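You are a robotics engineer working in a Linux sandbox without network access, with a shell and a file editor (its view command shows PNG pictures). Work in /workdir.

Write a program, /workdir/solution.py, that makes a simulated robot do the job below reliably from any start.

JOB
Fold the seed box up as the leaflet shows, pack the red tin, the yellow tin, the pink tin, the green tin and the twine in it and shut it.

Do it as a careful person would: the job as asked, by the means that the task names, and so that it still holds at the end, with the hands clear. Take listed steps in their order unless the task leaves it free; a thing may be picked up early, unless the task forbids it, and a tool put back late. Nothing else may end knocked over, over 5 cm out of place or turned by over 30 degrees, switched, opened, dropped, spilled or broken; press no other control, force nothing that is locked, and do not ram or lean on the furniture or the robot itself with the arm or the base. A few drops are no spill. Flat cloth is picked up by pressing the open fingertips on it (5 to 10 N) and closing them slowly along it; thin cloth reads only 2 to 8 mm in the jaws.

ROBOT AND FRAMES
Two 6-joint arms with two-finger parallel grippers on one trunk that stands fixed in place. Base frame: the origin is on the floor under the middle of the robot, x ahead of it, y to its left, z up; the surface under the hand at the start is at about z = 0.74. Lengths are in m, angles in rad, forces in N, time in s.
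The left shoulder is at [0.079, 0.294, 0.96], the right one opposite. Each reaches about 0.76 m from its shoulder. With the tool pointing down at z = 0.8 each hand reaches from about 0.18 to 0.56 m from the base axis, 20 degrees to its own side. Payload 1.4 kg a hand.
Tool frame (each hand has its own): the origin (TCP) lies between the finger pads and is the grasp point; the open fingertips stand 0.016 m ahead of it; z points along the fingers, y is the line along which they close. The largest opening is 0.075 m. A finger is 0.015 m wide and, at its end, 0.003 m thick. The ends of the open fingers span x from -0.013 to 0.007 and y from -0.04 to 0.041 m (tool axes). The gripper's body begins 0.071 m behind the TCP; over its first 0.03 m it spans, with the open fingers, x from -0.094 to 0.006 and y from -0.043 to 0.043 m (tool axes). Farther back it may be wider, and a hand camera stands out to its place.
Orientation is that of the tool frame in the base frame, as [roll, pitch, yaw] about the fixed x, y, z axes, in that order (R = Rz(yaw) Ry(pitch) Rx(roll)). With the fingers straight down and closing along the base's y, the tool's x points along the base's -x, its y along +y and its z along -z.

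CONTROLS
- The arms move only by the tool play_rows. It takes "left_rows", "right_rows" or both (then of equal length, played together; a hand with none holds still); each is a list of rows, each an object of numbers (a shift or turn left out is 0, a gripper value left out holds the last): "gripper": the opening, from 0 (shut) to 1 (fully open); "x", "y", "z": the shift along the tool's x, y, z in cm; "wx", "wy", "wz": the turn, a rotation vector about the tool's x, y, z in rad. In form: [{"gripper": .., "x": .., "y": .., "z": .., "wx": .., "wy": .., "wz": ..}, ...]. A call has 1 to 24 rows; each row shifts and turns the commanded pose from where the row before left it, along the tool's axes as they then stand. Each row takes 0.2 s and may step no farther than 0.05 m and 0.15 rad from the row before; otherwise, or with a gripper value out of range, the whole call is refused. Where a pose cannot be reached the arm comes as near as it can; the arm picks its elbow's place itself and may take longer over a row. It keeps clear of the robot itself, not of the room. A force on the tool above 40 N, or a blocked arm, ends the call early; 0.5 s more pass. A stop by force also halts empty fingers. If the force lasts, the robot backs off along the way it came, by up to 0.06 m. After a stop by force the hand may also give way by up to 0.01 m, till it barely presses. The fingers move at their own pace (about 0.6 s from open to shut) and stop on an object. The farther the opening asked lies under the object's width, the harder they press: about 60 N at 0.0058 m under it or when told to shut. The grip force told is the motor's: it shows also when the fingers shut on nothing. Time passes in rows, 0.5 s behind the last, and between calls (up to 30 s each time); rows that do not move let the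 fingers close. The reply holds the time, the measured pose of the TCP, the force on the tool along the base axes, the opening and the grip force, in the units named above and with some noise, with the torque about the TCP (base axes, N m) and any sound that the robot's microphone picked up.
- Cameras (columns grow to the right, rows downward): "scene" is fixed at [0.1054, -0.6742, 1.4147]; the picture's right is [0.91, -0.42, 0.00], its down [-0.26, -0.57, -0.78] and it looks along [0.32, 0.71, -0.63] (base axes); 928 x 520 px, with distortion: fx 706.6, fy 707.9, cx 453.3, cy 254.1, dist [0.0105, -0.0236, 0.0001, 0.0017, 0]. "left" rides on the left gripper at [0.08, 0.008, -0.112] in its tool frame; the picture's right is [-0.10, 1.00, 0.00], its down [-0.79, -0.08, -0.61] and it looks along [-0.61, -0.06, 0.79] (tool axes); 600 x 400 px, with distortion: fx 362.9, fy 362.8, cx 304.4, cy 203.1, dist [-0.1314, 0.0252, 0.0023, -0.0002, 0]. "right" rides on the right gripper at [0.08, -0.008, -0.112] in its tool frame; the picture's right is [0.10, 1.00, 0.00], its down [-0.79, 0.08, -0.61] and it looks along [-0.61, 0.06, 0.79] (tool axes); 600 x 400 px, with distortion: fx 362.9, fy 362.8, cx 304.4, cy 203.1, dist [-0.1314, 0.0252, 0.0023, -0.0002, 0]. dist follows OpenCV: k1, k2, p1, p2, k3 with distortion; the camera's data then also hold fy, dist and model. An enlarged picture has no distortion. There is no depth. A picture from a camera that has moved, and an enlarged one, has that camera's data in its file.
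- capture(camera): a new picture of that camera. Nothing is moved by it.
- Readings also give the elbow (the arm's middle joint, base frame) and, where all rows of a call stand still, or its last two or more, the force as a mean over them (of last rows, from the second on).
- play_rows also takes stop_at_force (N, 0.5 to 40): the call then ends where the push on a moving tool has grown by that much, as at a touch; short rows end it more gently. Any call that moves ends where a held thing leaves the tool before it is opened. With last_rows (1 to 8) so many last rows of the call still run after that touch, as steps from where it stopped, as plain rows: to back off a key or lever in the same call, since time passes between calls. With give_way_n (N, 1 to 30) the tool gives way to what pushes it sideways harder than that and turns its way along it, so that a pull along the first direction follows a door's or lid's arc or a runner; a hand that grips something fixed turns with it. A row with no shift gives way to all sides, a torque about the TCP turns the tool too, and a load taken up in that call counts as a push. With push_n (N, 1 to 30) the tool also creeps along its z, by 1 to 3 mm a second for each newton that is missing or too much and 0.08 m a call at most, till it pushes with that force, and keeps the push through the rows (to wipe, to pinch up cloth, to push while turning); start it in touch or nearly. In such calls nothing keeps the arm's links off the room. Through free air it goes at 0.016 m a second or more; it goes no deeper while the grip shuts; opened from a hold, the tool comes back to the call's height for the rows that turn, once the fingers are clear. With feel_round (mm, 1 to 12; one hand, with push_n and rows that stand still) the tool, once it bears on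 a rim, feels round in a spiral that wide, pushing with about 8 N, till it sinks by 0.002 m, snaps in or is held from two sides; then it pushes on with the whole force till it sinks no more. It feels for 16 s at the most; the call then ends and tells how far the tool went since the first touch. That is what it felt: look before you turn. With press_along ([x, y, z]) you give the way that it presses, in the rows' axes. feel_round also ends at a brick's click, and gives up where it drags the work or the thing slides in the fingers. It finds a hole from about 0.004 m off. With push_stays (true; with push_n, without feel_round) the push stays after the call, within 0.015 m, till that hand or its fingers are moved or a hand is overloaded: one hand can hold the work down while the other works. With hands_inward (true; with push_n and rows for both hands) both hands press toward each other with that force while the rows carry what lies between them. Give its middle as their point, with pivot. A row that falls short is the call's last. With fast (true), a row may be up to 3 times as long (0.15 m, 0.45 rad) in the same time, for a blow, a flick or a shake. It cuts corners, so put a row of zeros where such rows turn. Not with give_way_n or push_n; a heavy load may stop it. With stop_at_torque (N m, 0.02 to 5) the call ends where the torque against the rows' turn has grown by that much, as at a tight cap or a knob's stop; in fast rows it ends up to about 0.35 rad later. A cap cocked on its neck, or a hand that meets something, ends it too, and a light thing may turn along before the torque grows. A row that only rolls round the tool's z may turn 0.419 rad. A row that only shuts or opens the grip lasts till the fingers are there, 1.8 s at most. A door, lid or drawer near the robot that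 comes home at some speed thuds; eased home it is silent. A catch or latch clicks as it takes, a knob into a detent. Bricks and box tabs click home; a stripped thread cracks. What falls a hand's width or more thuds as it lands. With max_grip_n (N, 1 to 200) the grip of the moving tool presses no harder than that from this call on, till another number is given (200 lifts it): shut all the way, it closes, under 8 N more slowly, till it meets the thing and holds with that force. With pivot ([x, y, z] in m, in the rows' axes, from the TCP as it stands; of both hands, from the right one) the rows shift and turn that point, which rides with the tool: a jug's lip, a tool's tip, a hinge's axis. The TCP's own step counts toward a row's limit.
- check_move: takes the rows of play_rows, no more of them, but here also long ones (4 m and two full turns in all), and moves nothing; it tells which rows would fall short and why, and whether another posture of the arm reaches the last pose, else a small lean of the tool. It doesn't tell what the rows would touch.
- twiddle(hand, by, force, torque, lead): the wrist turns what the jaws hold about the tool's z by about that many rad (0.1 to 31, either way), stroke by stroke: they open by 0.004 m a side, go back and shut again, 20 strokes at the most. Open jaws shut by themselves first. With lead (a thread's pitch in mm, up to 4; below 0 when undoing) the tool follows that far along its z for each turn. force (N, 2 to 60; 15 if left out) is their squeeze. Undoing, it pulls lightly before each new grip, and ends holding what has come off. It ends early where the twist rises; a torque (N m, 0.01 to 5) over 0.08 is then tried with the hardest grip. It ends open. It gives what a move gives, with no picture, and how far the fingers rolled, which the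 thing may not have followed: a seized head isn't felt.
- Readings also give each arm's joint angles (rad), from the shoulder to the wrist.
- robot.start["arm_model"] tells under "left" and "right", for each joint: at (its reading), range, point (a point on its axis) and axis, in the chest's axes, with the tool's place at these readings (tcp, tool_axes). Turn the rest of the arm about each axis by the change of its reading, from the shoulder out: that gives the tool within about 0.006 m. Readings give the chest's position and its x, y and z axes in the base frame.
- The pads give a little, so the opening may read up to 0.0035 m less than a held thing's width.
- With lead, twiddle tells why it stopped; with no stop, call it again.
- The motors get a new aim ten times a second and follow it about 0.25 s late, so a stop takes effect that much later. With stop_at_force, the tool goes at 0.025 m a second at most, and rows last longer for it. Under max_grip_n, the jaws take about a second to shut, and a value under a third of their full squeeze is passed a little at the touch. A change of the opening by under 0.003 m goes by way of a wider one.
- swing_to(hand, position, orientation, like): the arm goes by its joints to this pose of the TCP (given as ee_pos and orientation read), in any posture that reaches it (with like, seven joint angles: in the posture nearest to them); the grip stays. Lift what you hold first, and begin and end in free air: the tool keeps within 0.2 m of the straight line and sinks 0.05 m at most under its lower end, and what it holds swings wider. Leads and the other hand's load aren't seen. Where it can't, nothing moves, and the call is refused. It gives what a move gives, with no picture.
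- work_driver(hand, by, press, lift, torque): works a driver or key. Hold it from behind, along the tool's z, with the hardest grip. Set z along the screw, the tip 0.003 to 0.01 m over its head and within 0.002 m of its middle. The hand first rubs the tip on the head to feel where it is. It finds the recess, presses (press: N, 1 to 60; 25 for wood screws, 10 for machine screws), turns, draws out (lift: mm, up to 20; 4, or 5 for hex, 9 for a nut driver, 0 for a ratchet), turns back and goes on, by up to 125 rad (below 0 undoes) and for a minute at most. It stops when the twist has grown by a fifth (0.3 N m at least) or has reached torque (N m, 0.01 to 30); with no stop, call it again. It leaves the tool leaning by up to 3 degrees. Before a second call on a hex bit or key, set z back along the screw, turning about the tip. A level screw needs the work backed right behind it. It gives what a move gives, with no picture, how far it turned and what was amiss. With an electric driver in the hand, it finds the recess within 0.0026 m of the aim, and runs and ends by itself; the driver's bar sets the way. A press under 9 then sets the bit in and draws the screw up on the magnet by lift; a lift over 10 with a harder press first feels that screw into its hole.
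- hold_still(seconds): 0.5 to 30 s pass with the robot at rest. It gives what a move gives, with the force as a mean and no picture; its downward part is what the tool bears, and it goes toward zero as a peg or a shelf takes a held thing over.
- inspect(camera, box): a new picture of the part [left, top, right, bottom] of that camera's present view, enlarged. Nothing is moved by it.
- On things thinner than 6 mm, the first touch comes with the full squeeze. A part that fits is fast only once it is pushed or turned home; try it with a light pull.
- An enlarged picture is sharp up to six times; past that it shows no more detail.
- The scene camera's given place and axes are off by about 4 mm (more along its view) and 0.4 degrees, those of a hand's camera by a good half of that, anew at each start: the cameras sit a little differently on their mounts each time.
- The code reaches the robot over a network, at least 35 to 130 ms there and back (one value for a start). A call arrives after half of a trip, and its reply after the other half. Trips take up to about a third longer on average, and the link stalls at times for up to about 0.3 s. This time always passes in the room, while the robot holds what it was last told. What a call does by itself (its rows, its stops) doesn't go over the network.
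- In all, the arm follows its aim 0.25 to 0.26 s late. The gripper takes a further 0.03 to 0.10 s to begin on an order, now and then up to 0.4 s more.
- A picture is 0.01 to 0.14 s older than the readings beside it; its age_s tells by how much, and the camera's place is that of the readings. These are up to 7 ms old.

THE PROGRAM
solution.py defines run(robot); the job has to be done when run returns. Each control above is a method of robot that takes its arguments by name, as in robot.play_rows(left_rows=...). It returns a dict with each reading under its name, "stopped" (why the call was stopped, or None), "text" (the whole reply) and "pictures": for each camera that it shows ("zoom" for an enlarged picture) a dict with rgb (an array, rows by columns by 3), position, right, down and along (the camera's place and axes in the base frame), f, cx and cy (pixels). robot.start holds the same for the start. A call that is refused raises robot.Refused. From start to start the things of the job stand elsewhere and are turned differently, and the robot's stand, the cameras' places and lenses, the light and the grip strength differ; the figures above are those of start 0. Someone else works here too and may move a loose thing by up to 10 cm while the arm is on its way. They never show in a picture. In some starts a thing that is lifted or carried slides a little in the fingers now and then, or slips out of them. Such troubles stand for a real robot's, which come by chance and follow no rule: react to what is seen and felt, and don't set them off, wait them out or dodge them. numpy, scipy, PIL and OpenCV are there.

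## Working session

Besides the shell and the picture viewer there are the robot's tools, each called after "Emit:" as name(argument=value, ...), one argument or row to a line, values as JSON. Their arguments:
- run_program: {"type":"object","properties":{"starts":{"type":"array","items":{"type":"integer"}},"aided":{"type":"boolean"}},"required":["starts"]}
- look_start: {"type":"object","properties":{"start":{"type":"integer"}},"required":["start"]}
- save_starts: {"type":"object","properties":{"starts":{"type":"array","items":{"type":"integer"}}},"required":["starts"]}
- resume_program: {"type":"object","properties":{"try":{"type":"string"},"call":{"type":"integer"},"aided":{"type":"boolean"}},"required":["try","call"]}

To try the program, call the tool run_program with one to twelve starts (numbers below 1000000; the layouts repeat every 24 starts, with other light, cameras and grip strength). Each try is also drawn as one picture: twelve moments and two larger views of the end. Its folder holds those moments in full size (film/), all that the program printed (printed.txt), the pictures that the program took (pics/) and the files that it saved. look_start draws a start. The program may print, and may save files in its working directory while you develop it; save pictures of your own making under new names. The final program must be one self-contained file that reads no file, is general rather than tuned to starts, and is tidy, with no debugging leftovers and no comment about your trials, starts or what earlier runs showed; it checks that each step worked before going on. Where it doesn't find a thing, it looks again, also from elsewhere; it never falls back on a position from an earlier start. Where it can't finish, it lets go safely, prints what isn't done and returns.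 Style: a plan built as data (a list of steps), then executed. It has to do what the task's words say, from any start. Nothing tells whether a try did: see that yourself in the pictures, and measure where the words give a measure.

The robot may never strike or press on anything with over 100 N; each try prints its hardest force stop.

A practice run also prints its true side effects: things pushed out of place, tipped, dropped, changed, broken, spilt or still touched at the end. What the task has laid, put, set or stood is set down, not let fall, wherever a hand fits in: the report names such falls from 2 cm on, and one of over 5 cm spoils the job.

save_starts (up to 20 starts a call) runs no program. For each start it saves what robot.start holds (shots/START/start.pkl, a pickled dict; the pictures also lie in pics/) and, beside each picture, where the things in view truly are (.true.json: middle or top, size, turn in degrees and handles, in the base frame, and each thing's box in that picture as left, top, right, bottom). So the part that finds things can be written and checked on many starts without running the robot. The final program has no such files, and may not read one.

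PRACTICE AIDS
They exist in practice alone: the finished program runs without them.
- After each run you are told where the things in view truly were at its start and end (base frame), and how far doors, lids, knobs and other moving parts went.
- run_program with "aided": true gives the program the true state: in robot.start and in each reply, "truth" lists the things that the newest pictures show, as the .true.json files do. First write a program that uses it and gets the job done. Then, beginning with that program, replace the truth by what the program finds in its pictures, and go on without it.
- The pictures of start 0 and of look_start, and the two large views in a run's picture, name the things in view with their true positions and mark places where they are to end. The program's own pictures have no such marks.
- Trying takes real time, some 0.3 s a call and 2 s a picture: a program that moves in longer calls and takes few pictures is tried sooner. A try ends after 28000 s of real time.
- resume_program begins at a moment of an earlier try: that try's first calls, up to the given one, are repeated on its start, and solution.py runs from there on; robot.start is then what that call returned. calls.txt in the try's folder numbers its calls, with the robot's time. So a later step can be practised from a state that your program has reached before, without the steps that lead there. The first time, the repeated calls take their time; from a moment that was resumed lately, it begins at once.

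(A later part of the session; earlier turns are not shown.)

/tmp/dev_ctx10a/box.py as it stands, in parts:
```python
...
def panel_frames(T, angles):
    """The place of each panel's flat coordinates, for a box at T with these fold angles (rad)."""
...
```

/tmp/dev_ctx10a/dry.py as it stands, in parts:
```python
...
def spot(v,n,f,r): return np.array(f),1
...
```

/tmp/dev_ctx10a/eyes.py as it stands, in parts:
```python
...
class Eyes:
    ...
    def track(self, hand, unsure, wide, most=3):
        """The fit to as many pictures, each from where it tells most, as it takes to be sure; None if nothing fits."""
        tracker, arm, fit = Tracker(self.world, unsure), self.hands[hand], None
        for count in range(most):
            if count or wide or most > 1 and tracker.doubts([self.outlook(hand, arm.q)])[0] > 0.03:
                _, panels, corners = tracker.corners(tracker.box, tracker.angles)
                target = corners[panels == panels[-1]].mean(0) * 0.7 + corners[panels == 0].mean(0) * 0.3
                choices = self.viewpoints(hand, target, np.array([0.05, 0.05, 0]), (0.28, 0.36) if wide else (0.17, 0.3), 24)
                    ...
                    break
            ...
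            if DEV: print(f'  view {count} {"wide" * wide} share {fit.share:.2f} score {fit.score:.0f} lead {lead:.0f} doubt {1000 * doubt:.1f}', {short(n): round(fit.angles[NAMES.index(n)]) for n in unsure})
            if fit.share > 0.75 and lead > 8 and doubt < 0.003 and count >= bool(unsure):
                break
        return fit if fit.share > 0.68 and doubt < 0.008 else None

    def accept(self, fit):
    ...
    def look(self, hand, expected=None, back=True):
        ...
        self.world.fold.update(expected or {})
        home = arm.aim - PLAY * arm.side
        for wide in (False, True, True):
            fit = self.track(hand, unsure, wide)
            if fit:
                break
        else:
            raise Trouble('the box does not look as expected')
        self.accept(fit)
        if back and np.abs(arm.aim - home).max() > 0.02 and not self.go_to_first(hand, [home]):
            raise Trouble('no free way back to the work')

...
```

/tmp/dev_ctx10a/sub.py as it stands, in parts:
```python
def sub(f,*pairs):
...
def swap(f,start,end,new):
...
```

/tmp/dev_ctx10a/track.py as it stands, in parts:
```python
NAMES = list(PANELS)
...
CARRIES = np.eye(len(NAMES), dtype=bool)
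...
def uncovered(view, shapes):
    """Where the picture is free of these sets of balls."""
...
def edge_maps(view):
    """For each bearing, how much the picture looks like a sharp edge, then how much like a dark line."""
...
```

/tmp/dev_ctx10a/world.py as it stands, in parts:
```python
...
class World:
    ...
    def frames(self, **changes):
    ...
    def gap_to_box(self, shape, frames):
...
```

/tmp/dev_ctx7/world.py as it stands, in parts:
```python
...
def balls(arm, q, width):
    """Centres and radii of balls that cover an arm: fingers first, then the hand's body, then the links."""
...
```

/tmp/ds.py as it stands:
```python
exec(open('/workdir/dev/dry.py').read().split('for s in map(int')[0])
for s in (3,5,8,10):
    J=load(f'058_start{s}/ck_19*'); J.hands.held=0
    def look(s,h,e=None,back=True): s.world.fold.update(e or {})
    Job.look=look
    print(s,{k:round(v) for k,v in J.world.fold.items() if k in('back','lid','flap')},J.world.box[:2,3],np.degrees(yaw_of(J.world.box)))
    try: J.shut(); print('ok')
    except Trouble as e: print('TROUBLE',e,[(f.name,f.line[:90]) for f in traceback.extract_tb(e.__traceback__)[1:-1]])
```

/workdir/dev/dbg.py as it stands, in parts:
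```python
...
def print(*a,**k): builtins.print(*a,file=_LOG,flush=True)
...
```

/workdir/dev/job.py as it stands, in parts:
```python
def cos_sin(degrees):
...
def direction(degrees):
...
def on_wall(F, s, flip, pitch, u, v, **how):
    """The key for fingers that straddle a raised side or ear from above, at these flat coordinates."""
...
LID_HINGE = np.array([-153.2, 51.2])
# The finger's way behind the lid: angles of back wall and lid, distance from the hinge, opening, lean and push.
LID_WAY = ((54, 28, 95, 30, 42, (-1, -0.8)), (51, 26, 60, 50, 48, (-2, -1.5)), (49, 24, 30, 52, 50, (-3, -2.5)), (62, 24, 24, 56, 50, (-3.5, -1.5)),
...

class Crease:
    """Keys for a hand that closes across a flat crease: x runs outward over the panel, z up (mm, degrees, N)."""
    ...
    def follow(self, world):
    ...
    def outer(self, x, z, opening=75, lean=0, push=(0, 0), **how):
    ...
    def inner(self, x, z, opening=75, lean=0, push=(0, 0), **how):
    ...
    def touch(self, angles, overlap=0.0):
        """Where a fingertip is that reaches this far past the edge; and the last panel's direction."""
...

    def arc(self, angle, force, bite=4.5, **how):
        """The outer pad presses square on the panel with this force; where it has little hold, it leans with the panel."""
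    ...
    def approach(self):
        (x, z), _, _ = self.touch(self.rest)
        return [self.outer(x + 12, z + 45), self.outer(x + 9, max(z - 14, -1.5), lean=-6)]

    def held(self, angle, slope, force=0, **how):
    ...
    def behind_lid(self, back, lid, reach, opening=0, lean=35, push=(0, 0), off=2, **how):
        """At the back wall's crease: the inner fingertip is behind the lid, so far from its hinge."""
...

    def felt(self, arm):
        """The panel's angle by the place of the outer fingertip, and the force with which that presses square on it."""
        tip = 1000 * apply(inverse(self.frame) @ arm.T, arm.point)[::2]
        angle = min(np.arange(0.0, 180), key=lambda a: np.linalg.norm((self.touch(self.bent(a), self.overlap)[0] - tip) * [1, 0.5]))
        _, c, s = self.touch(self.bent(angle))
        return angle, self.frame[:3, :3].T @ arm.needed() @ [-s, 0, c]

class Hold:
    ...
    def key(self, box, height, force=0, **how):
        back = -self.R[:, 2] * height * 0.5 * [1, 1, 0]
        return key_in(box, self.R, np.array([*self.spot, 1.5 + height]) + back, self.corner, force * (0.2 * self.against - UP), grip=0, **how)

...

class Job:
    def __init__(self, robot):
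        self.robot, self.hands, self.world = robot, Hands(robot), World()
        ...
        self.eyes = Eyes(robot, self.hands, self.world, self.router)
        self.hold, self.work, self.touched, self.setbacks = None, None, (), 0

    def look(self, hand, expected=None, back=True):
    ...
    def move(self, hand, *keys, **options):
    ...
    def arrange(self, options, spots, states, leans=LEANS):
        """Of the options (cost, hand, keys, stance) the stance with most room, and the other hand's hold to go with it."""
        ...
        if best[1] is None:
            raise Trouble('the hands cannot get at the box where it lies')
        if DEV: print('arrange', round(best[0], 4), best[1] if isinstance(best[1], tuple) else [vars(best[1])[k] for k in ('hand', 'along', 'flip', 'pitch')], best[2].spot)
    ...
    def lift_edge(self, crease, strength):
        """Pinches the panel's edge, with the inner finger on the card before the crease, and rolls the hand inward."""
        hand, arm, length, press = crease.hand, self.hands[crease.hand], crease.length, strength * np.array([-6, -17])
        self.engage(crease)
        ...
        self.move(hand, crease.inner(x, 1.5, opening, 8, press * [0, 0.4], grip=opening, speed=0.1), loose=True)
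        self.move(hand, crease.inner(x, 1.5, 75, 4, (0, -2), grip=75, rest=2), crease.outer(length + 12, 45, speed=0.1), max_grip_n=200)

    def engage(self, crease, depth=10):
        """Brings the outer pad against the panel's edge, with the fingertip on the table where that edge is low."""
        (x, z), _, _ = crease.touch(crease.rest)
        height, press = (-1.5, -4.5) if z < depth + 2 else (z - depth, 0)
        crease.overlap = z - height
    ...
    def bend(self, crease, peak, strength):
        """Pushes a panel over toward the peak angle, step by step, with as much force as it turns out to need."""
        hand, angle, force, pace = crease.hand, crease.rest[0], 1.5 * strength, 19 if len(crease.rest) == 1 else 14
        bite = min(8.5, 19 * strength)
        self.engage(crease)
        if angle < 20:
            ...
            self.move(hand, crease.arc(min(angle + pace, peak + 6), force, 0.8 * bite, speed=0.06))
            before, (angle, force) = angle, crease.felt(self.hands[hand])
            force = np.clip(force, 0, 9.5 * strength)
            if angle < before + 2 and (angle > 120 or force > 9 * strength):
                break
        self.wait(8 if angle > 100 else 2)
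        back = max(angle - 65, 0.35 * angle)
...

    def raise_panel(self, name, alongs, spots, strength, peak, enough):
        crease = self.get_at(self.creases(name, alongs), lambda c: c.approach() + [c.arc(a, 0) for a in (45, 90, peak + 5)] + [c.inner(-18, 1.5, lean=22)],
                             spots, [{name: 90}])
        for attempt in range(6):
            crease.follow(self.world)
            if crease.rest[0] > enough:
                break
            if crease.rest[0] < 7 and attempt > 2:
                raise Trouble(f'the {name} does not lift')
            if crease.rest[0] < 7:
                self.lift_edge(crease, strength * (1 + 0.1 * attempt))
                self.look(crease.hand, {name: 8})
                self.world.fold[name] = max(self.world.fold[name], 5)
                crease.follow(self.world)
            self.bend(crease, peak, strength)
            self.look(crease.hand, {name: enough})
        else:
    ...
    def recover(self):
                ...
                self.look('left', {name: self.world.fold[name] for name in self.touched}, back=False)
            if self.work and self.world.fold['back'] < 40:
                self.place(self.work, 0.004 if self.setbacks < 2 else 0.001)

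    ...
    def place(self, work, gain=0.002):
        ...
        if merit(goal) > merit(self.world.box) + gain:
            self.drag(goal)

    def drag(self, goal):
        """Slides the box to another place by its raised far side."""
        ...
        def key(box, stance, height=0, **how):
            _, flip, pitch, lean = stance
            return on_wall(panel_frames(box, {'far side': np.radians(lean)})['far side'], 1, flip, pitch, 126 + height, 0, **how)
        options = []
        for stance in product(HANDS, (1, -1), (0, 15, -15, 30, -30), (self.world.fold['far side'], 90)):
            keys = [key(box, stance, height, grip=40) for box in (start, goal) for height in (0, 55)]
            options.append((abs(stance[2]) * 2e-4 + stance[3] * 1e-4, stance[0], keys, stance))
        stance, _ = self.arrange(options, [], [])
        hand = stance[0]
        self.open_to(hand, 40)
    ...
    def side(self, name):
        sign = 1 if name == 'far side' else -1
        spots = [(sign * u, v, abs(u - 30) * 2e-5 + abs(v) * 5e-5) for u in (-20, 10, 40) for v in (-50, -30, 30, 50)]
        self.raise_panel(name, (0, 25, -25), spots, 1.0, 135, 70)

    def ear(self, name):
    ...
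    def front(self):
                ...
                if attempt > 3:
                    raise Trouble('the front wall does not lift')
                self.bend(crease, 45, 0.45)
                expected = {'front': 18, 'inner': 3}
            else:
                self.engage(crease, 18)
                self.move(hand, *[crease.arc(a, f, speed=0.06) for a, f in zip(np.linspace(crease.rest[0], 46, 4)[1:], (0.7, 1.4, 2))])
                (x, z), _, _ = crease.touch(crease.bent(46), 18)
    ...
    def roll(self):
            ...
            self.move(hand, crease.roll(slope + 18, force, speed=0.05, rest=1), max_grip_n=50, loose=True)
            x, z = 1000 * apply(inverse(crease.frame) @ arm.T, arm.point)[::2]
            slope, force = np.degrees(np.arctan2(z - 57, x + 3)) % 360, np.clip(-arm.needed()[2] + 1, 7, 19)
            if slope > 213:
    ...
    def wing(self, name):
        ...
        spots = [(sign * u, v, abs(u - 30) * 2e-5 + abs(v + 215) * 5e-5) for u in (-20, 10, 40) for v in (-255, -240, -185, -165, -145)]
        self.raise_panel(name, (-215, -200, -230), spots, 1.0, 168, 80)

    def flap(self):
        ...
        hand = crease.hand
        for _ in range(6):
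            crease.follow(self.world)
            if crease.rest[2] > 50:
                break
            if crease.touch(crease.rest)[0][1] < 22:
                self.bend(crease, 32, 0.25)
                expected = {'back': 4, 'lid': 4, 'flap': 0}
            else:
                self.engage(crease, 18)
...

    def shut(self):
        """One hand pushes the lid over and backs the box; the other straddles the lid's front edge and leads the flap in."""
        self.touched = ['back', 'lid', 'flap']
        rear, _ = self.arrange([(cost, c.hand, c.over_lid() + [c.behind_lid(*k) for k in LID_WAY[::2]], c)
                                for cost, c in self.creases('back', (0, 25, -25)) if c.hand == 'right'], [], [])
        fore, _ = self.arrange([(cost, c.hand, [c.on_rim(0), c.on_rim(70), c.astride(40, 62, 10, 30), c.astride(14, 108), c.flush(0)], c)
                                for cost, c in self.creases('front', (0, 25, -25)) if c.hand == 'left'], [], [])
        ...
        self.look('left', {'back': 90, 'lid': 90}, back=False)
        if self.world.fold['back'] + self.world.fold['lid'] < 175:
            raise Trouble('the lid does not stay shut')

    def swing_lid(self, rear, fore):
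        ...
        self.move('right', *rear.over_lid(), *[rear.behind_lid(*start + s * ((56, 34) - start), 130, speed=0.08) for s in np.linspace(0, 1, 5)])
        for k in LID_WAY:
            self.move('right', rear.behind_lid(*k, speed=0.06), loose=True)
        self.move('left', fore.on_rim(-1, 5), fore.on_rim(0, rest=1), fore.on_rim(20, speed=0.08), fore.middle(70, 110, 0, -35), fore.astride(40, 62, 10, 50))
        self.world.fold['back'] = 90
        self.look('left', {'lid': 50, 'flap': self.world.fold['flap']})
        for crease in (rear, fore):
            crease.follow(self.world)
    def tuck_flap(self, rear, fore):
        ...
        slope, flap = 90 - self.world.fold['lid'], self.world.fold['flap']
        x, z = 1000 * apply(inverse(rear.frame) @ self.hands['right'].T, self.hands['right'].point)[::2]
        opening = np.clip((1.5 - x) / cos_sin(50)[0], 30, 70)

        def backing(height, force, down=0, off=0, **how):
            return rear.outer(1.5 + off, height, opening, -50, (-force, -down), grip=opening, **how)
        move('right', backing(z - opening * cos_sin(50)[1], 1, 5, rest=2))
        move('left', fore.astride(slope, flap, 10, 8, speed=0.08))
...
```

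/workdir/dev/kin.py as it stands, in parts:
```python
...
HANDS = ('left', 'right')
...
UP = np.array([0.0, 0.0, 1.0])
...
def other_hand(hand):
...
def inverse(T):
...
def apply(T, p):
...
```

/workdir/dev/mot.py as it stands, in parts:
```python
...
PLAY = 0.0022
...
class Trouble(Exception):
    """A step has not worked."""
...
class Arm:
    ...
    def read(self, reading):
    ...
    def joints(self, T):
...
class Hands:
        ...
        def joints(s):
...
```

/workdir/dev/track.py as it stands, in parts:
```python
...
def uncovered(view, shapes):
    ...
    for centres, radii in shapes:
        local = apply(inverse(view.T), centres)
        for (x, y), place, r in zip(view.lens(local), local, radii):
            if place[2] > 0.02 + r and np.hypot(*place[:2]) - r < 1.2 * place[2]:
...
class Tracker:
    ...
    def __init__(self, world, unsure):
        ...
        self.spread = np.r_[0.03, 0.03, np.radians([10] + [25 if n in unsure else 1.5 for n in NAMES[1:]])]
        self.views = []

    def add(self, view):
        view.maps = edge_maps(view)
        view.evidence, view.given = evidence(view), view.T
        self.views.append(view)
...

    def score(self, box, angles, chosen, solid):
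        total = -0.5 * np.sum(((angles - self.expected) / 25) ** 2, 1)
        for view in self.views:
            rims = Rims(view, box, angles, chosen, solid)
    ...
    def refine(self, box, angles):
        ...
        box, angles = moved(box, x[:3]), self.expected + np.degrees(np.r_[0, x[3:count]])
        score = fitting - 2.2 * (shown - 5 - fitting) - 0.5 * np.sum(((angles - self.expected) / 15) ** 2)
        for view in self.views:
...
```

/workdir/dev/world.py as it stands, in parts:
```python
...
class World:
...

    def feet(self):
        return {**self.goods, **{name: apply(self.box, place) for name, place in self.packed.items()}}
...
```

```bash
cd /workdir; c(){ grep -v "view" | sed 's/^\[[0-9]*\] //; s/ w\([0-9]*\)\.[0-9]/ w\1/' | cut -c1-90; }; F="== 12 far" N=70 A=1 dev/lg 062 2 | c | sed -n '2,5p;17,44p'; echo; F="== 12 far" N=70 A=1 dev/lg 062 4 | c | sed -n '2,5p;17,36p'; python3 dev/mon.py 2>&1 | tail -1; cat dev/mon.py
```

```text
== 12 far wing up
arrange 0.0019 ['right', -230, 1, 0] [-20, -145]
look v77 err -1 2 0 | 
L -22 -143 -2 e -2 2 -3 w0/42 n 4 0 -19 | 
R 147 -229 2 e 4 1 3 w75/0 n 0 0 -1 | 
R 140 -228 -0 e 7 2 1 w75/0 n -7 0 -4 | 
R 125 -228 12 e -2 2 -3 w75/0 n -8 -1 2 | box 376 89 1 FW=28
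R 121 -230 20 e 3 0 -4 w75/0 n -6 -1 3 | FW=40
R 107 -230 30 e -3 0 2 w75/0 n -6 0 0 | FW=63
R 86 -230 31 e -8 0 -1 w75/0 n -5 0 -2 | FW=94
R 80 -230 29 e 4 0 2 w75/0 n -4 0 -4 | FW=103
R 79 -231 26 e 7 -1 2 w75/0 n -4 0 -4 | FW=108
R 78 -231 23 e 8 -1 1 w75/0 n -4 0 -4 | FW=113
R 78 -230 23 e 9 0 2 w75/0 n -4 0 -5 | 
R 128 -232 65 e 1 -2 -4 w75/0 n -1 0 2 | box 377 89 1 FW=67
look v81 err 1 1 -0 | 
R 117 -230 30 e -2 0 2 w75/0 n 0 0 -1 | 
R 98 -232 23 e -11 -2 -5 w75/0 n -1 0 1 | FW=75
R 91 -232 27 e -5 -2 -4 w75/0 n -1 0 1 | FW=89
R 86 -233 28 e 6 -3 -2 w75/0 n -2 0 1 | FW=96
R 84 -233 27 e 7 -3 -0 w75/1 n -3 0 -0 | FW=100
R 81 -233 27 e 7 -3 0 w75/0 n -3 0 -1 | FW=106
R 80 -233 26 e 9 -3 2 w75/0 n -3 1 -3 | FW=108
R 79 -233 26 e 8 -3 3 w75/0 n -3 1 -4 | FW=110
R 78 -233 25 e 8 -3 3 w75/0 n -3 1 -4 | FW=113
R 77 -233 25 e 8 -3 3 w75/0 n -3 1 -5 | 
R 127 -234 69 e 0 -4 -0 w75/0 n 0 1 -0 | FW=68
look v83 err 1 2 -0 | 
R 119 -231 26 e 0 -1 -2 w75/0 n 0 0 1 | 
R 100 -232 17 e -10 -2 -11 w75/0 n -2 -1 4 | FW=72
R 93 -232 23 e -4 -2 -9 w75/0 n -2 -1 3 | FW=88
R 88 -232 23 e 5 -2 -7 w75/0 n -4 -1 3 | FW=96

== 12 far wing up
arrange 0.001 ['right', -230, -1, 30] [-20, -145]
look v84 err 1 -2 -1 | 
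L -18 -141 1 e 2 4 -0 w0/40 n 4 -1 -21 | 
R 143 -230 -0 e 0 0 1 w75/0 n 0 0 -1 | 
R 134 -230 -3 e 0 0 -1 w75/0 n -7 0 -4 | 
R 127 -230 9 e -3 0 -6 w75/0 n -10 -1 3 | box 363 245 2 FW=18
R 125 -232 16 e 3 -2 -10 w75/0 n -8 -1 5 | box 364 244 1 FW=27
R 118 -231 24 e 0 -1 -5 w75/0 n -10 -1 5 | FW=40
R 97 -231 34 e -9 -1 -2 w75/0 n -8 0 0 | FW=75
R 26 -241 5 e -58 -11 -32 w75/0 n -2 -2 5 | FW=113
R 87 -230 66 e 0 0 -8 w75/0 n -1 -1 3 | FW=81
look v88 err 1 -0 -0 | 
-- call 488 t 934 cpu 14
== 13 lid flap up
arrange 0.0068 ['right', 0, -1, 30] [0, -50]
look v89 err -2 2 0 top:85/89 inner:96/90 | box 365 243 1
L -2 -47 2 e -2 3 0 w0/39 n 0 -5 -21 | 
R -1 -325 -1 e -1 -2 1 w75/0 n 0 0 -1 | 
R -3 -311 -1 e -3 4 0 w75/1 n 1 6 -5 | 
R 2 -262 126 e 2 14 -1 w75/0 n 0 1 0 | 
R 4 -233 163 e 4 11 -4 w55/0 n -1 0 2 | 
R 2 -305 125 e 2 1 1 w74/0 n 0 0 0 | 
look v91 err -1 -2 -1 inner:96/90 top:85/89 | 
IndexError: list index out of range
import sys; sys.path.insert(0,'/workdir/dev')
from dv import *
run=sys.argv[1]; pat=sys.argv[2] if len(sys.argv)>2 else ''; a=int(sys.argv[3]) if len(sys.argv)>3 else 0; b=int(sys.argv[4]) if len(sys.argv)>4 else 99; cols=int(sys.argv[5]) if len(sys.argv)>5 else 3
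fs=[f for f in sorted(glob.glob(f'/workdir/runs/{run}/pics/*.png')) if pat in os.path.basename(f) and not os.path.basename(f).startswith('000')][a:b]
ims=[]; W=1500//cols
for f in fs:
    im=np.array(Image.open(f).convert('RGB')); im=cv2.resize(im,(W,int(W*im.shape[0]/im.shape[1])),interpolation=cv2.INTER_AREA); cv2.putText(im,os.path.basename(f)[:-4],(3,14),0,0.5,(255,0,0),1); ims.append(im)
montage(ims,cols,'/tmp/a.png'); print(len(fs))
```

```bash
cd /workdir; for k in 1 3 10 12; do echo "step $k"; python3 dev/st.py 058 $k | cut -c5- | sed 's/([^)]*) | //' | tr '\n' ';'; echo; done; python3 - <<'E'
import re,glob
rows=[]
for f in glob.glob('/workdir/runs/062_start*/log.txt')+glob.glob('/workdir/runs/058_start*/log.txt'):
    last=None
    for l in open(f):
        m=re.match(r'  view (\d) (wide)? *share (\S+) score (\S+) lead (\S+) doubt (\S+)',l)
        if m: last=(float(m[3]),int(m[4]),int(m[5]),int(m[1]))
        m=re.match(r'look (v\d+) err (\S+) (\S+) (\S+) (.*?)\|',l)
        if m and last:
            e=max(abs(int(m[2])),abs(int(m[3]))); a=max([abs(int(x)-int(y)) for x,y in re.findall(r':(-?\d+)/(-?\d+)',m[5])]+[0])
            rows.append((last,e,a,f[14:25],m[1],m[5]))
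rows.sort(); print(len(rows))
import numpy as np
print(np.percentile([r[0][0] for r in rows],[1,3,5,10,25,50]))
for r in rows:
    if r[0][0]<0.775 or r[1]>6 or r[2]>22: print(*r)
E
```

```text
step 1
0 L f-1 p-30 !and 0.087 rad) | L f-1 p-30 N21 9 80;1 L f-1 p-15 N14 10 79;2 R f-1 p30 N18 0 0 0 0 0 0 10 80;3 L f1 p30 N20 6 79;4 L f-1 p0 N14 0 0 5 80;5 L f-1 p0 N18 10 79;6 R f-1 p30 N20 6 80;7 R f-1 p30 N18 !e measured one | R f-1 p30 N18 11 80;8 L f1 p30 N18 3 3 9 30 30 80;9 L f-1 p0 !e measured one | L f-1 p0 !e measured one | L f-1 p0 !e measured one;10 L f-1 p0 N18 8 79;11 R f-1 p15 N19 10 80;
step 3
0 R f1 p15 N16 0 0 9 79;1 R f1 p30 N19 9 79;2 L f-1 p0 N15 4 80;3 R f1 p0 N14 12 77;4 R f1 p30 N20 10 80;5 L f1 p-30 N19 10 80;6 L f1 p-15 N18 10 80;7 L f-1 p30 N19 !e measured one | R f1 p15 N17 9 77;8 L f-1 p15 N18 9 80;10 L f1 p-15 N17 10 10 80;11 L f-1 p15 N16 11 80;
step 10
3 R f-1 p-15 N18 17 64 102;5 R f-1 p-30 N18 16 99;8 R f1 p30 N19 3 4 19 103 !ck to the work | R f-1 p-30 N18;10 R f1 p30 N19 11 103;
step 12
3 R f1 p-30 N19 12 103;5 R f1 p-30 N18 5 103;8 R f1 p0 N18 7 98;10 R f1 p-30 N18 5 6 6 103;
1003
[0.7302 0.79   0.81   0.84   0.89   0.91  ]
(0.69, 10, 160, 0) 4 12 062_start2/ v116 inner:104/92 
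(0.69, 12, 132, 0) 3 49 062_start2/ v67 NW:50/1 
(0.69, 14, 31, 0) 1 4 062_start7/ v86 inner:96/92 
(0.69, 14, 81, 0) 2 8 058_start8/ v103 inner:100/92 
(0.69, 19, 84, 2) 26 33 062_start4/ v115 back:93/60 lid:9/24 flap:57/62 top:85/89 
(0.7, 16, 16, 0) 4 11 062_start2/ v119 NFE:93/90 inner:103/92 
(0.7, 27, 193, 2) 30 49 058_start3/ v141 flap:78/47 FFE:96/90 lid:-1/48 
(0.72, 28, 28, 0) 3 8 062_start3/ v109 inner:99/91 
(0.72, 76, 9, 2) 1 43 058_start3/ v132 flap:77/47 lid:-0/43 
(0.73, 32, 50, 0) 3 0 058_start3/ v94 
(0.73, 36, 6, 2) 30 70 062_start11 v122 back:90/62 lid:86/16 flap:42/63 
(0.74, 32, 72, 0) 2 5 058_start10 v98 inner:96/91 
(0.74, 36, 87, 0) 4 6 062_start8/ v118 inner:98/92 
(0.74, 104, 50, 2) 4 28 058_start5/ v114 flap:58/71 lid:64/36 
(0.75, 48, 125, 0) 1 5 062_start8/ v124 inner:97/92 
(0.75, 50, 91, 0) 1 7 058_start8/ v106 inner:99/92 
(0.75, 66, 79, 2) 34 70 062_start4/ v127 back:91/51 lid:88/18 top:84/88 inner:95/91 
(0.75, 70, 8, 1) 31 49 062_start11 v124 back:92/43 
(0.75, 91, 11, 1) 2 8 062_start2/ v36 NS:20/12 
(0.76, 42, 42, 0) 4 11 062_start1/ v99 inner:103/92 
(0.76, 45, 14, 0) 9 5 058_start10 v92 inner:96/91 
(0.76, 51, 87, 0) 6 10 062_start10 v99 FBE:91/81 
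(0.77, 36, 36, 0) 6 0 062_start10 v93 
(0.77, 45, 114, 0) 2 5 062_start7/ v83 inner:97/92 
(0.77, 48, 126, 0) 5 7 062_start3/ v106 inner:98/91 
(0.77, 53, 77, 0) 4 8 062_start4/ v81 inner:98/90 
(0.77, 73, 4, 2) 6 4 062_start4/ v130 top:84/88 inner:95/91 
(0.77, 142, 2, 2) 1 80 058_start5/ v124 back:94/14 lid:1/24 
(0.78, 116, 1, 2) 4 30 062_start7/ v103 back:98/88 lid:82/94 inner:96/92 flap:56/86 
(0.79, 76, 225, 0) 2 25 058_start1/ v75 inner:89/64 top:0/24 
(0.81, 165, 114, 1) 1 25 058_start1/ v77 inner:89/64 
(0.82, 242, 25, 2) 9 16 062_start2/ v131 back:85/75 flap:79/63 lid:5/12 
(0.83, 89, 132, 1) 9 11 058_start10 v106 back:79/90 lid:63/52 
(0.83, 175, 12, 2) 25 31 058_start5/ v98 lid:31/59 back:95/67 FBE:88/113 NBE:89/120 
(0.83, 185, 25, 1) 3 49 062_start2/ v63 NW:50/1 
(0.84, 102, 12, 1) 7 24 058_start10 v108 lid:80/95 back:98/88 inner:97/92 flap:61/85 
(0.84, 127, 127, 0) 4 26 058_start0/ v74 inner:84/71 top:2/16 NFE:91/65 
(0.85, 43, 90, 0) 7 0 058_start8/ v84 
(0.85, 124, 11, 1) 7 17 058_start8/ v119 lid:86/95 back:96/88 flap:68/85 
(0.86, 106, 99, 0) 2 27 058_start1/ v66 inner:96/70 top:1/28 
(0.86, 230, 59, 1) 2 28 058_start3/ v117 flap:67/39 
(0.87, 154, 36, 1) 7 0 062_start8/ v89 
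(0.87, 202, 17, 2) 0 25 058_start10 v76 FW:31/6 
(0.87, 372, 20, 1) 2 26 058_start1/ v74 NFE:87/64 inner:90/64 top:0/24 
(0.88, 79, 87, 0) 9 0 062_start10 v90 
(0.88, 140, 34, 1) 2 23 062_start3/ v122 flap:63/86 inner:100/92 
(0.88, 150, 150, 0) 3 25 058_start0/ v65 top:1/26 front:57/51 
(0.89, 128, 30, 1) 3 57 062_start4/ v132 top:84/88 inner:95/91 back:103/46 
(0.89, 130, 353, 0) 2 26 058_start0/ v71 inner:83/71 top:1/16 NFE:91/65 
(0.89, 137, 28, 1) 5 25 062_start10 v107 back:93/88 lid:89/94 flap:61/86 
(0.89, 170, 40, 0) 1 25 058_start1/ v78 inner:89/64 top:0/24 NFE:85/64 
(0.89, 226, 125, 1) 2 61 062_start11 v130 back:104/43 
(0.89, 260, 114, 1) 2 26 058_start1/ v68 inner:95/70 top:1/27 
(0.89, 263, 55, 1) 1 31 058_start2/ v85 inner:100/71 top:-1/30 
(0.89, 321, 159, 1) 2 25 058_start0/ v64 top:1/26 front:59/51 
(0.9, 156, 156, 0) 1 31 058_start2/ v83 inner:100/71 top:-1/30 
(0.9, 156, 301, 1) 10 15 058_start3/ v112 back:98/84 lid:52/67 flap:66/62 
(0.9, 182, 182, 0) 0 26 058_start6/ v78 inner:83/63 top:2/24 NFE:92/66 
(0.9, 309, 59, 1) 2 26 058_start6/ v77 inner:83/63 top:2/24 NFE:92/66 
(0.9, 322, 75, 1) 2 26 058_start0/ v73 inner:83/71 NFE:91/65 top:1/16 
(0.91, 236, 240, 1) 0 31 058_start2/ v82 inner:100/71 top:-1/30 
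(0.91, 453, 150, 1) 1 25 058_start0/ v70 inner:83/71 NFE:90/65 top:1/16 
(0.92, 130, 128, 0) 0 26 058_start6/ v69 inner:95/71 top:2/28 
(0.92, 406, 83, 1) 1 24 058_start6/ v74 inner:83/63 NFE:90/66 top:2/24 
(0.93, 402, 163, 2) 1 27 058_start1/ v65 inner:95/70 top:1/28 
(0.94, 176, 176, 0) 2 31 058_start2/ v86 inner:100/71 top:-1/30 
(0.94, 194, 194, 0) 1 26 058_start6/ v72 inner:95/71 top:2/28 
(0.94, 317, 111, 1) 1 26 058_start6/ v71 inner:95/71 top:2/28 
(0.95, 203, 203, 0) 1 27 058_start1/ v69 inner:95/70 top:0/27 
(0.95, 386, 106, 1) 0 26 058_start6/ v68 inner:95/71 top:2/28 
```

```bash
cd /workdir; cp -r dev /tmp/dev_ctx11a; cat > /tmp/e.py <<'E'
exec(open('/workdir/dev/sub.py').read())
# tracker: goods hide rims, and goods in sight rule a shut lid out
sub('track.py',
"""        self.views = []

    def add(self, view):
        view.maps = edge_maps(view)
""",
"""        self.goods = {name: apply(world.box, place) for name, place in world.packed.items()}
        self.views, self.open = [], False

    def add(self, view):
        if NAMES.index('lid') in self.unsure:
            self.open |= any(spot(view, name, foot, 0.06) for name, foot in self.goods.items() if 'tin' in name)
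        view.free = view.free & uncovered(view, [([foot + 0.011 * UP], [0.024]) for foot in self.goods.values()])
        view.maps = edge_maps(view)
""",
"""    def score(self, box, angles, chosen, solid):
        total = -0.5 * np.sum(((angles - self.expected) / 25) ** 2, 1)
""",
"""    def odds(self, angles, spread):
        \"\"\"What speaks against fold angles: that they are not the expected ones, or that the lid would hide a tin that shows.\"\"\"
        shut = angles[..., NAMES.index('back')] + angles[..., NAMES.index('lid')] > 160
        return 0.5 * np.sum(((angles - self.expected) / spread) ** 2, -1) + 500 * shut * self.open

    def score(self, box, angles, chosen, solid):
        total = -self.odds(angles, 25)
""",
"- 0.5 * np.sum(((angles - self.expected) / 15) ** 2)","- self.odds(angles, 15)",
"        local = apply(inverse(view.T), centres)\n        for (x, y)","        local = apply(inverse(view.T), np.array(centres))\n        for (x, y)")
sub('eyes.py',
"if fit.share > 0.75 and lead > 8","if fit.share > 0.8 and lead > 8",
"return fit if fit.share > 0.68 and doubt < 0.008 else None","return fit if fit.share > 0.72 and fit.score > 0 and doubt < 0.008 else None",
"""        home = arm.aim - PLAY * arm.side
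        for wide in (False, True, True):
            fit = self.track(hand, unsure, wide)
            if fit:
                break
        else:
            raise Trouble('the box does not look as expected')
        self.accept(fit)
""",
"""        home, fits = arm.aim - PLAY * arm.side, []
        for wide in (False, True, True):
            fits += filter(None, [self.track(hand, unsure, wide)])
            if any(fit.share > 0.8 for fit in fits):
                break
            carriers = CARRIES[:, [NAMES.index(name) for name in unsure]].any(1)
            unsure = [name for name in np.array(NAMES)[carriers] if name not in ('floor', 'top')]
        if not fits:
            raise Trouble('the box does not look as expected')
        self.accept(max(fits, key=lambda fit: fit.share))
""")
swap('job.py',"# The finger's way behind the lid","class Crease",
'''# The finger's way behind the lid: angles of back wall and lid, distance from the hinge, opening and lean.
LID_WAY = ((54, 28, 95, 30, 42), (51, 26, 60, 50, 48), (49, 24, 34, 52, 50), (62, 24, 28, 56, 50), (76, 24, 27, 56, 50), (88, 24, 29, 56, 50),
           (90, 30, 40, 62, 50), (90, 38, 51, 68, 47), (90, 47, 57, 75, 44), (90, 55, 58, 75, 42), (90, 60, 58, 75, 41), (90, 60, 58, 75, 41))


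''')
sub('job.py',
"force * (0.2 * self.against - UP)","force * (0.25 * self.against - UP)",
"""        self.move(hand, crease.inner(x, 1.5, 75, 4, (0, -2), grip=75, rest=2), crease.outer(length + 12, 45, speed=0.1), max_grip_n=200)
""",
"""        self.move(hand, crease.inner(x, 1.5, 75, 4, (0, -2), grip=75, rest=2), crease.outer(length + 12, 45, speed=0.1), max_grip_n=200)
        panel = crease.panels[-1]
        self.look(hand, {panel: 8})
        self.world.fold[panel] = max(self.world.fold[panel], 5)
        crease.follow(self.world)
""",
"""                self.lift_edge(crease, strength * (1 + 0.1 * attempt))
                self.look(crease.hand, {name: 8})
                self.world.fold[name] = max(self.world.fold[name], 5)
                crease.follow(self.world)
            self.bend(crease, peak, strength)
""",
"""                self.lift_edge(crease, 1 + 0.05 * attempt)
            self.bend(crease, peak, 1.0)
""",
"strength * np.array([-6, -17])","strength * np.array([-6, -16])",
"def raise_panel(self, name, alongs, spots, strength, peak, enough):","def raise_panel(self, name, alongs, spots, peak, enough):",
"[c.arc(a, 0) for a in (45, 90, peak + 5)] + [c.inner(-18, 1.5, lean=22)]","[c.arc(a, 0) for a in (45, 90, peak + 5)]",
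"""            if crease.rest[0] < 7 and attempt > 2:
                raise Trouble(f'the {name} does not lift')
""",
"""            if attempt > 2 and not 7 <= crease.rest[0] < 50:
                raise Trouble(f'the {name} does not come up')
""",
"""        return [self.outer(x + 12, z + 45), self.outer(x + 9, max(z - 14, -1.5), lean=-6)]
""",
"""        return [self.outer(x + 12, z + 45), self.outer(x + 9, max(z - 14, -1.5), lean=-6), self.inner(self.length - 65, 1.5, lean=22)]
""",
"        bite = min(8.5, 19 * strength)\n","        bite = min(np.clip(-0.85 * self.hands[other_hand(hand)].needed()[2] - 6.5, 4.5, 8.5), 3 + 6 * strength)\n",
"""            before, (angle, force) = angle, crease.felt(self.hands[hand])
            force = np.clip(force, 0, 9.5 * strength)
            if angle < before + 2 and (angle > 120 or force > 9 * strength):
                break
""",
"""            before, (angle, needed) = angle, crease.felt(self.hands[hand])
            stalled = angle < before + 3
            if stalled and force > 10 * strength:
                break
            force = np.clip(max(needed, stalled * (force + strength)), 0, 10.5 * strength)
""",
"""        spots = [(sign * u, v, abs(u - 30) * 2e-5 + abs(v) * 5e-5) for u in (-20, 10, 40) for v in (-50, -30, 30, 50)]
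        self.raise_panel(name, (0, 25, -25), spots, 1.0, 135, 70)
""",
"""        spots = [(sign * u, v, abs(u - 30) * 2e-5 + abs(v) * 5e-5) for u in (-20, 10, 40, 65) for v in (-100, -50, -30, 30, 50, 100)]
        self.raise_panel(name, (0, 25, -25), spots, 135, 70)
""",
"self.raise_panel(name, (-215, -200, -230), spots, 1.0, 168, 80)","self.raise_panel(name, (-215, -200, -230), spots, 168, 87)",
"""                    raise Trouble('the front wall does not lift')
                self.bend(crease, 45, 0.45)
                expected = {'front': 18, 'inner': 3}
""",
"""                    raise Trouble('the front wall does not lift')
                if crease.height() < 6:
                    self.lift_edge(crease, 1.0)
                self.bend(crease, 45, 0.45)
                expected = {'front': 18, 'inner': crease.rest[2]}
""",
"""        for _ in range(6):
            crease.follow(self.world)
            if crease.rest[2] > 50:
                break
            if crease.touch(crease.rest)[0][1] < 22:
                self.bend(crease, 32, 0.25)
                expected = {'back': 4, 'lid': 4, 'flap': 0}
""",
"""        for attempt in range(6):
            crease.follow(self.world)
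            if crease.rest[2] > 50:
                break
            if crease.height() < 22:
                if attempt and crease.height() < 6:
                    self.lift_edge(crease, 1.0)
                self.bend(crease, 32, 0.25)
                expected = {'back': 4, 'lid': 4, 'flap': crease.rest[2]}
""",
"""    def arc(self, angle""","""    def height(self):
        return self.touch(self.rest)[0][1]

    def arc(self, angle""",
"self.hold, self.work, self.touched, self.setbacks = None, None, (), 0","self.hold, self.work, self.touched, self.setbacks = None, 'walls', (), 0",
"            if self.work and self.world.fold['back'] < 40:\n","            if self.world.fold['far side'] > 45 and not self.world.shut():\n",
"""        options = []
        for stance in product(HANDS, (1, -1), (0, 15, -15, 30, -30), (self.world.fold['far side'], 90)):
            keys = [key(box, stance, height, grip=40) for box in (start, goal) for height in (0, 55)]
            options.append((abs(stance[2]) * 2e-4 + stance[3] * 1e-4, stance[0], keys, stance))
        stance, _ = self.arrange(options, [], [])
""",
"""        options, lid = [], {name: F for name, F in self.world.frames().items() if name in ('lid', 'flap', 'far wing')}
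        for stance in product(HANDS, (1, -1), (0, 15, -15, 30, -30), (self.world.fold['far side'], 90), (0, 35)):
            keys, arm = [key(box, stance, height, grip=40) for box in (start, goal) for height in (0, 55)], self.hands[stance[0]]
            if min(self.world.gap_to_box(balls(arm, arm.joints(k.T)[0], 0.04), lid) for k in keys[:2]) > 0.008:
                options.append((abs(stance[2]) * 2e-4 + (stance[3] + stance[4]) * 1e-4, stance[0], keys, stance))
        stance, _ = self.arrange(options, [], [])
""",
"""            _, flip, pitch, lean = stance
            return on_wall(panel_frames(box, {'far side': np.radians(lean)})['far side'], 1, flip, pitch, 126 + height, 0, **how)
""",
"""            _, flip, pitch, lean, along = stance
            return on_wall(panel_frames(box, {'far side': np.radians(lean)})['far side'], 1, flip, pitch, 126 + height, along, **how)
""",
"""            self.drag(goal)
""","""            with suppress(Cramped):
                self.drag(goal)
""",
"raise Trouble('the hands cannot get at the box where it lies')","raise Cramped('the hands cannot get at the box where it lies')",
"class Job:\n",'''class Cramped(Trouble):
    """There is no stance for a piece of work."""


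class Job:
''',
"""        self.touched = ['back', 'lid', 'flap']
        rear, _""","""        self.touched = ['back', 'lid', 'flap']
        if self.world.shut():
            return
        rear, _""",
"        if self.world.fold['back'] + self.world.fold['lid'] < 175:\n","        if not self.world.shut():\n",
"""        for k in LID_WAY:
            self.move('right', rear.behind_lid(*k, speed=0.06), loose=True)
""",
"""        push = np.array([-1, -0.5])
        for k in LID_WAY:
            self.move('right', rear.behind_lid(*k, push, speed=0.06), loose=True)
            push = np.clip(0.3 * push + 0.7 * rear.needed(self.hands['right']), (-6, -4), (0, 1.5))
        square = direction(240)
        self.move('right', rear.behind_lid(*LID_WAY[-1], np.clip(push @ square, 1, 4) * direction(255), rest=1), loose=True)
""",
"""    def felt(self, arm):
        \"\"\"The panel's angle by the place of the outer fingertip, and the force with which that presses square on it.\"\"\"
        tip = 1000 * apply(inverse(self.frame) @ arm.T, arm.point)[::2]
""",
"""    def fingertip(self, arm):
        return 1000 * apply(inverse(self.frame) @ arm.T, arm.point)[::2]

    def needed(self, arm):
        return (self.frame[:3, :3].T @ arm.needed())[::2]

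    def felt(self, arm):
        \"\"\"The panel's angle by the place of the outer fingertip, and the force with which that presses square on it.\"\"\"
        tip = self.fingertip(arm)
""",
"return angle, self.frame[:3, :3].T @ arm.needed() @ [-s, 0, c]","return angle, self.needed(arm) @ [-s, c]",
"            x, z = 1000 * apply(inverse(crease.frame) @ arm.T, arm.point)[::2]\n","            x, z = crease.fingertip(arm)\n",
"""        x, z = 1000 * apply(inverse(rear.frame) @ self.hands['right'].T, self.hands['right'].point)[::2]
        opening = np.clip((1.5 - x) / cos_sin(50)[0], 30, 70)
""",
"""        (x, z), (c, s) = rear.fingertip(self.hands['right']), cos_sin(44)
        opening = np.clip((1.5 - x) / c, 30, 75)
""",
"rear.outer(1.5 + off, height, opening, -50,","rear.outer(1.5 + off, height, opening, -44,",
"move('right', backing(z - opening * cos_sin(50)[1], 1, 5, rest=2))","move('right', backing(z - opening * s, 0.7, -self.hands['right'].push[2], rest=2))",
"self.look('left', {'lid': 50, 'flap': self.world.fold['flap']})\n","""self.look('left', {'lid': 55, 'flap': self.world.fold['flap']})
        if self.world.fold['back'] + self.world.fold['lid'] < 120:
            raise Trouble('the lid has sprung back')
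""")
sub('world.py',"    def feet(self):","""    def shut(self):
        return self.fold['back'] + self.fold['lid'] > 175

    def feet(self):""")
sub('dbg.py',"TRIES=4","TRIES=6")
E
python3 /tmp/e.py && dev/mk d1 && python3 /tmp/ds.py && python3 dev/dry.py 0 9 2>&1 | cut -c1-150 | grep -v "^way\|^level\|carry"; grep -n "def apply" -A3 dev/kin.py
```

```text
3 {'back': 10, 'lid': 8, 'flap': 65} [0.4 0. ] -2.7685903412711723
ok
5 {'back': 7, 'lid': 18, 'flap': 64} [0.4 0.1] -2.5922921415530498
ok
8 {'back': 9, 'lid': 9, 'flap': 65} [0.4 0.1] 0.6057878325819332
ok
10 {'back': 8, 'lid': 12, 'flap': 65} [0.4 0.1] -1.4858602390630398
ok
##### 0
far side up: arrange 0.0085 ['left', 25, -1, -15] [40, -100]
slide the box : place [370. 140.] 3.0 room 10 gain 34.2
near side up: arrange 0.0057 ['left', 25, -1, 0] [-40, -100]
far front ear : arrange 0.0198 ('left', -1, 0, 82) [-60, -250]
near front ear: arrange 0.0198 ('left', -1, 0, 82) [60, -250]
far back ear i: arrange 0.0163 ('left', 1, 0, 90) [-60, -250]
near back ear : arrange 0.0184 ('left', 1, 0, 82) [60, -250]
front wall up: arrange 0.0106 ['left', 0, 1, 0] [0, -50]
inner wall rol: arrange 0.0122 ['left', -55, 1, 0] [-30, -35]
near wing up: arrange -0.0028 ['right', -215, -1, -30] [20, -185]
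slide the box : place [375. 140.] 0.0 room 11 gain 3.1
far wing up: arrange 0.0025 ['right', -230, 1, -15] [-20, -185]
lid flap up: arrange 0.0107 ['right', 0, -1, 15] [0, -50]
lid over and f: ##### 9
far side up: arrange 0.0033 ['left', 25, -1, 0] [40, -100]
slide the box : place [375. 240.] 6.0 room 12 gain 22.0
near side up: arrange 0.0019 ['left', 0, -1, 0] [-40, -100]
far front ear : arrange 0.0196 ('left', -1, 0, 82) [0, -250]
near front ear: arrange 0.0196 ('left', -1, 0, 82) [0, -250]
far back ear i: arrange 0.0178 ('left', 1, 0, 82) [-60, -250]
near back ear : arrange 0.0179 ('left', 1, 0, 82) [0, -250]
front wall up: arrange 0.0078 ['left', 0, 1, 0] [0, -50]
inner wall rol: arrange 0.0078 ['left', -55, 1, 0] [0, -50]
near wing up: arrange -0.0045 ['left', -200, -1, 30] [20, -240]
slide the box : place [375. 250.] 0.0 room 16 gain 2.9
far wing up: arrange -0.0012 ['right', -230, -1, 30] [-20, -145]
lid flap up: arrange 0.0101 ['right', 0, -1, 30] [0, -50]
lid over and f: 
70:def apply(T, p):
71-    return np.asarray(p) @ T[:3, :3].T + T[:3, 3]
72-
73-
```

```bash
cd /workdir; ls dev; wc -c dev/*.py solution.py; cat dev/mk; ls runs | tail -15
```

```text
box.py
cam.py
d1.py
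d2.py
d3.py
d4.py
dbg.py
dry.py
drysum.py
dv.py
eyes.py
fake.py
fakehook.py
flat.py
g1.py
goods.py
job.py
kin.py
lg
maps.pkl
mk
mon.py
mot.py
off.py
old
p1.py
p2.py
p3.py
p4.py
p5.py
p6.py
plan.py
reg.py
scan.py
sm
st.py
sub.py
track.py
tt.py
world.py
  2444 dev/box.py
  1579 dev/cam.py
    36 dev/d1.py
  2736 dev/d2.py
    63 dev/d3.py
  1753 dev/d4.py
  6028 dev/dbg.py
  1286 dev/dry.py
   631 dev/drysum.py
  1997 dev/dv.py
 11060 dev/eyes.py
  1778 dev/fake.py
   743 dev/fakehook.py
  8653 dev/flat.py
  1270 dev/g1.py
  5073 dev/goods.py
 49552 dev/job.py
  3567 dev/kin.py
   708 dev/mon.py
 12765 dev/mot.py
   522 dev/off.py
  1309 dev/p1.py
  1476 dev/p2.py
  1878 dev/p3.py
  2313 dev/p4.py
   823 dev/p5.py
  1314 dev/p6.py
   733 dev/plan.py
  1210 dev/reg.py
  1101 dev/scan.py
  1154 dev/st.py
   349 dev/sub.py
 15380 dev/track.py
   854 dev/tt.py
  6478 dev/world.py
123374 solution.py
273990 total
#!/bin/bash
cd /workdir/dev; for f in kin cam box mot world flat track goods eyes job plan dbg "$@"; do cat $f.py; echo; echo; done > ../solution.py; python3 -m py_compile ../solution.py
059_start8
060_start5
061_start3
062_start0
062_start1
062_start10
062_start11
062_start2
062_start3
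062_start4
062_start5
062_start6
062_start7
062_start8
062_start9
```

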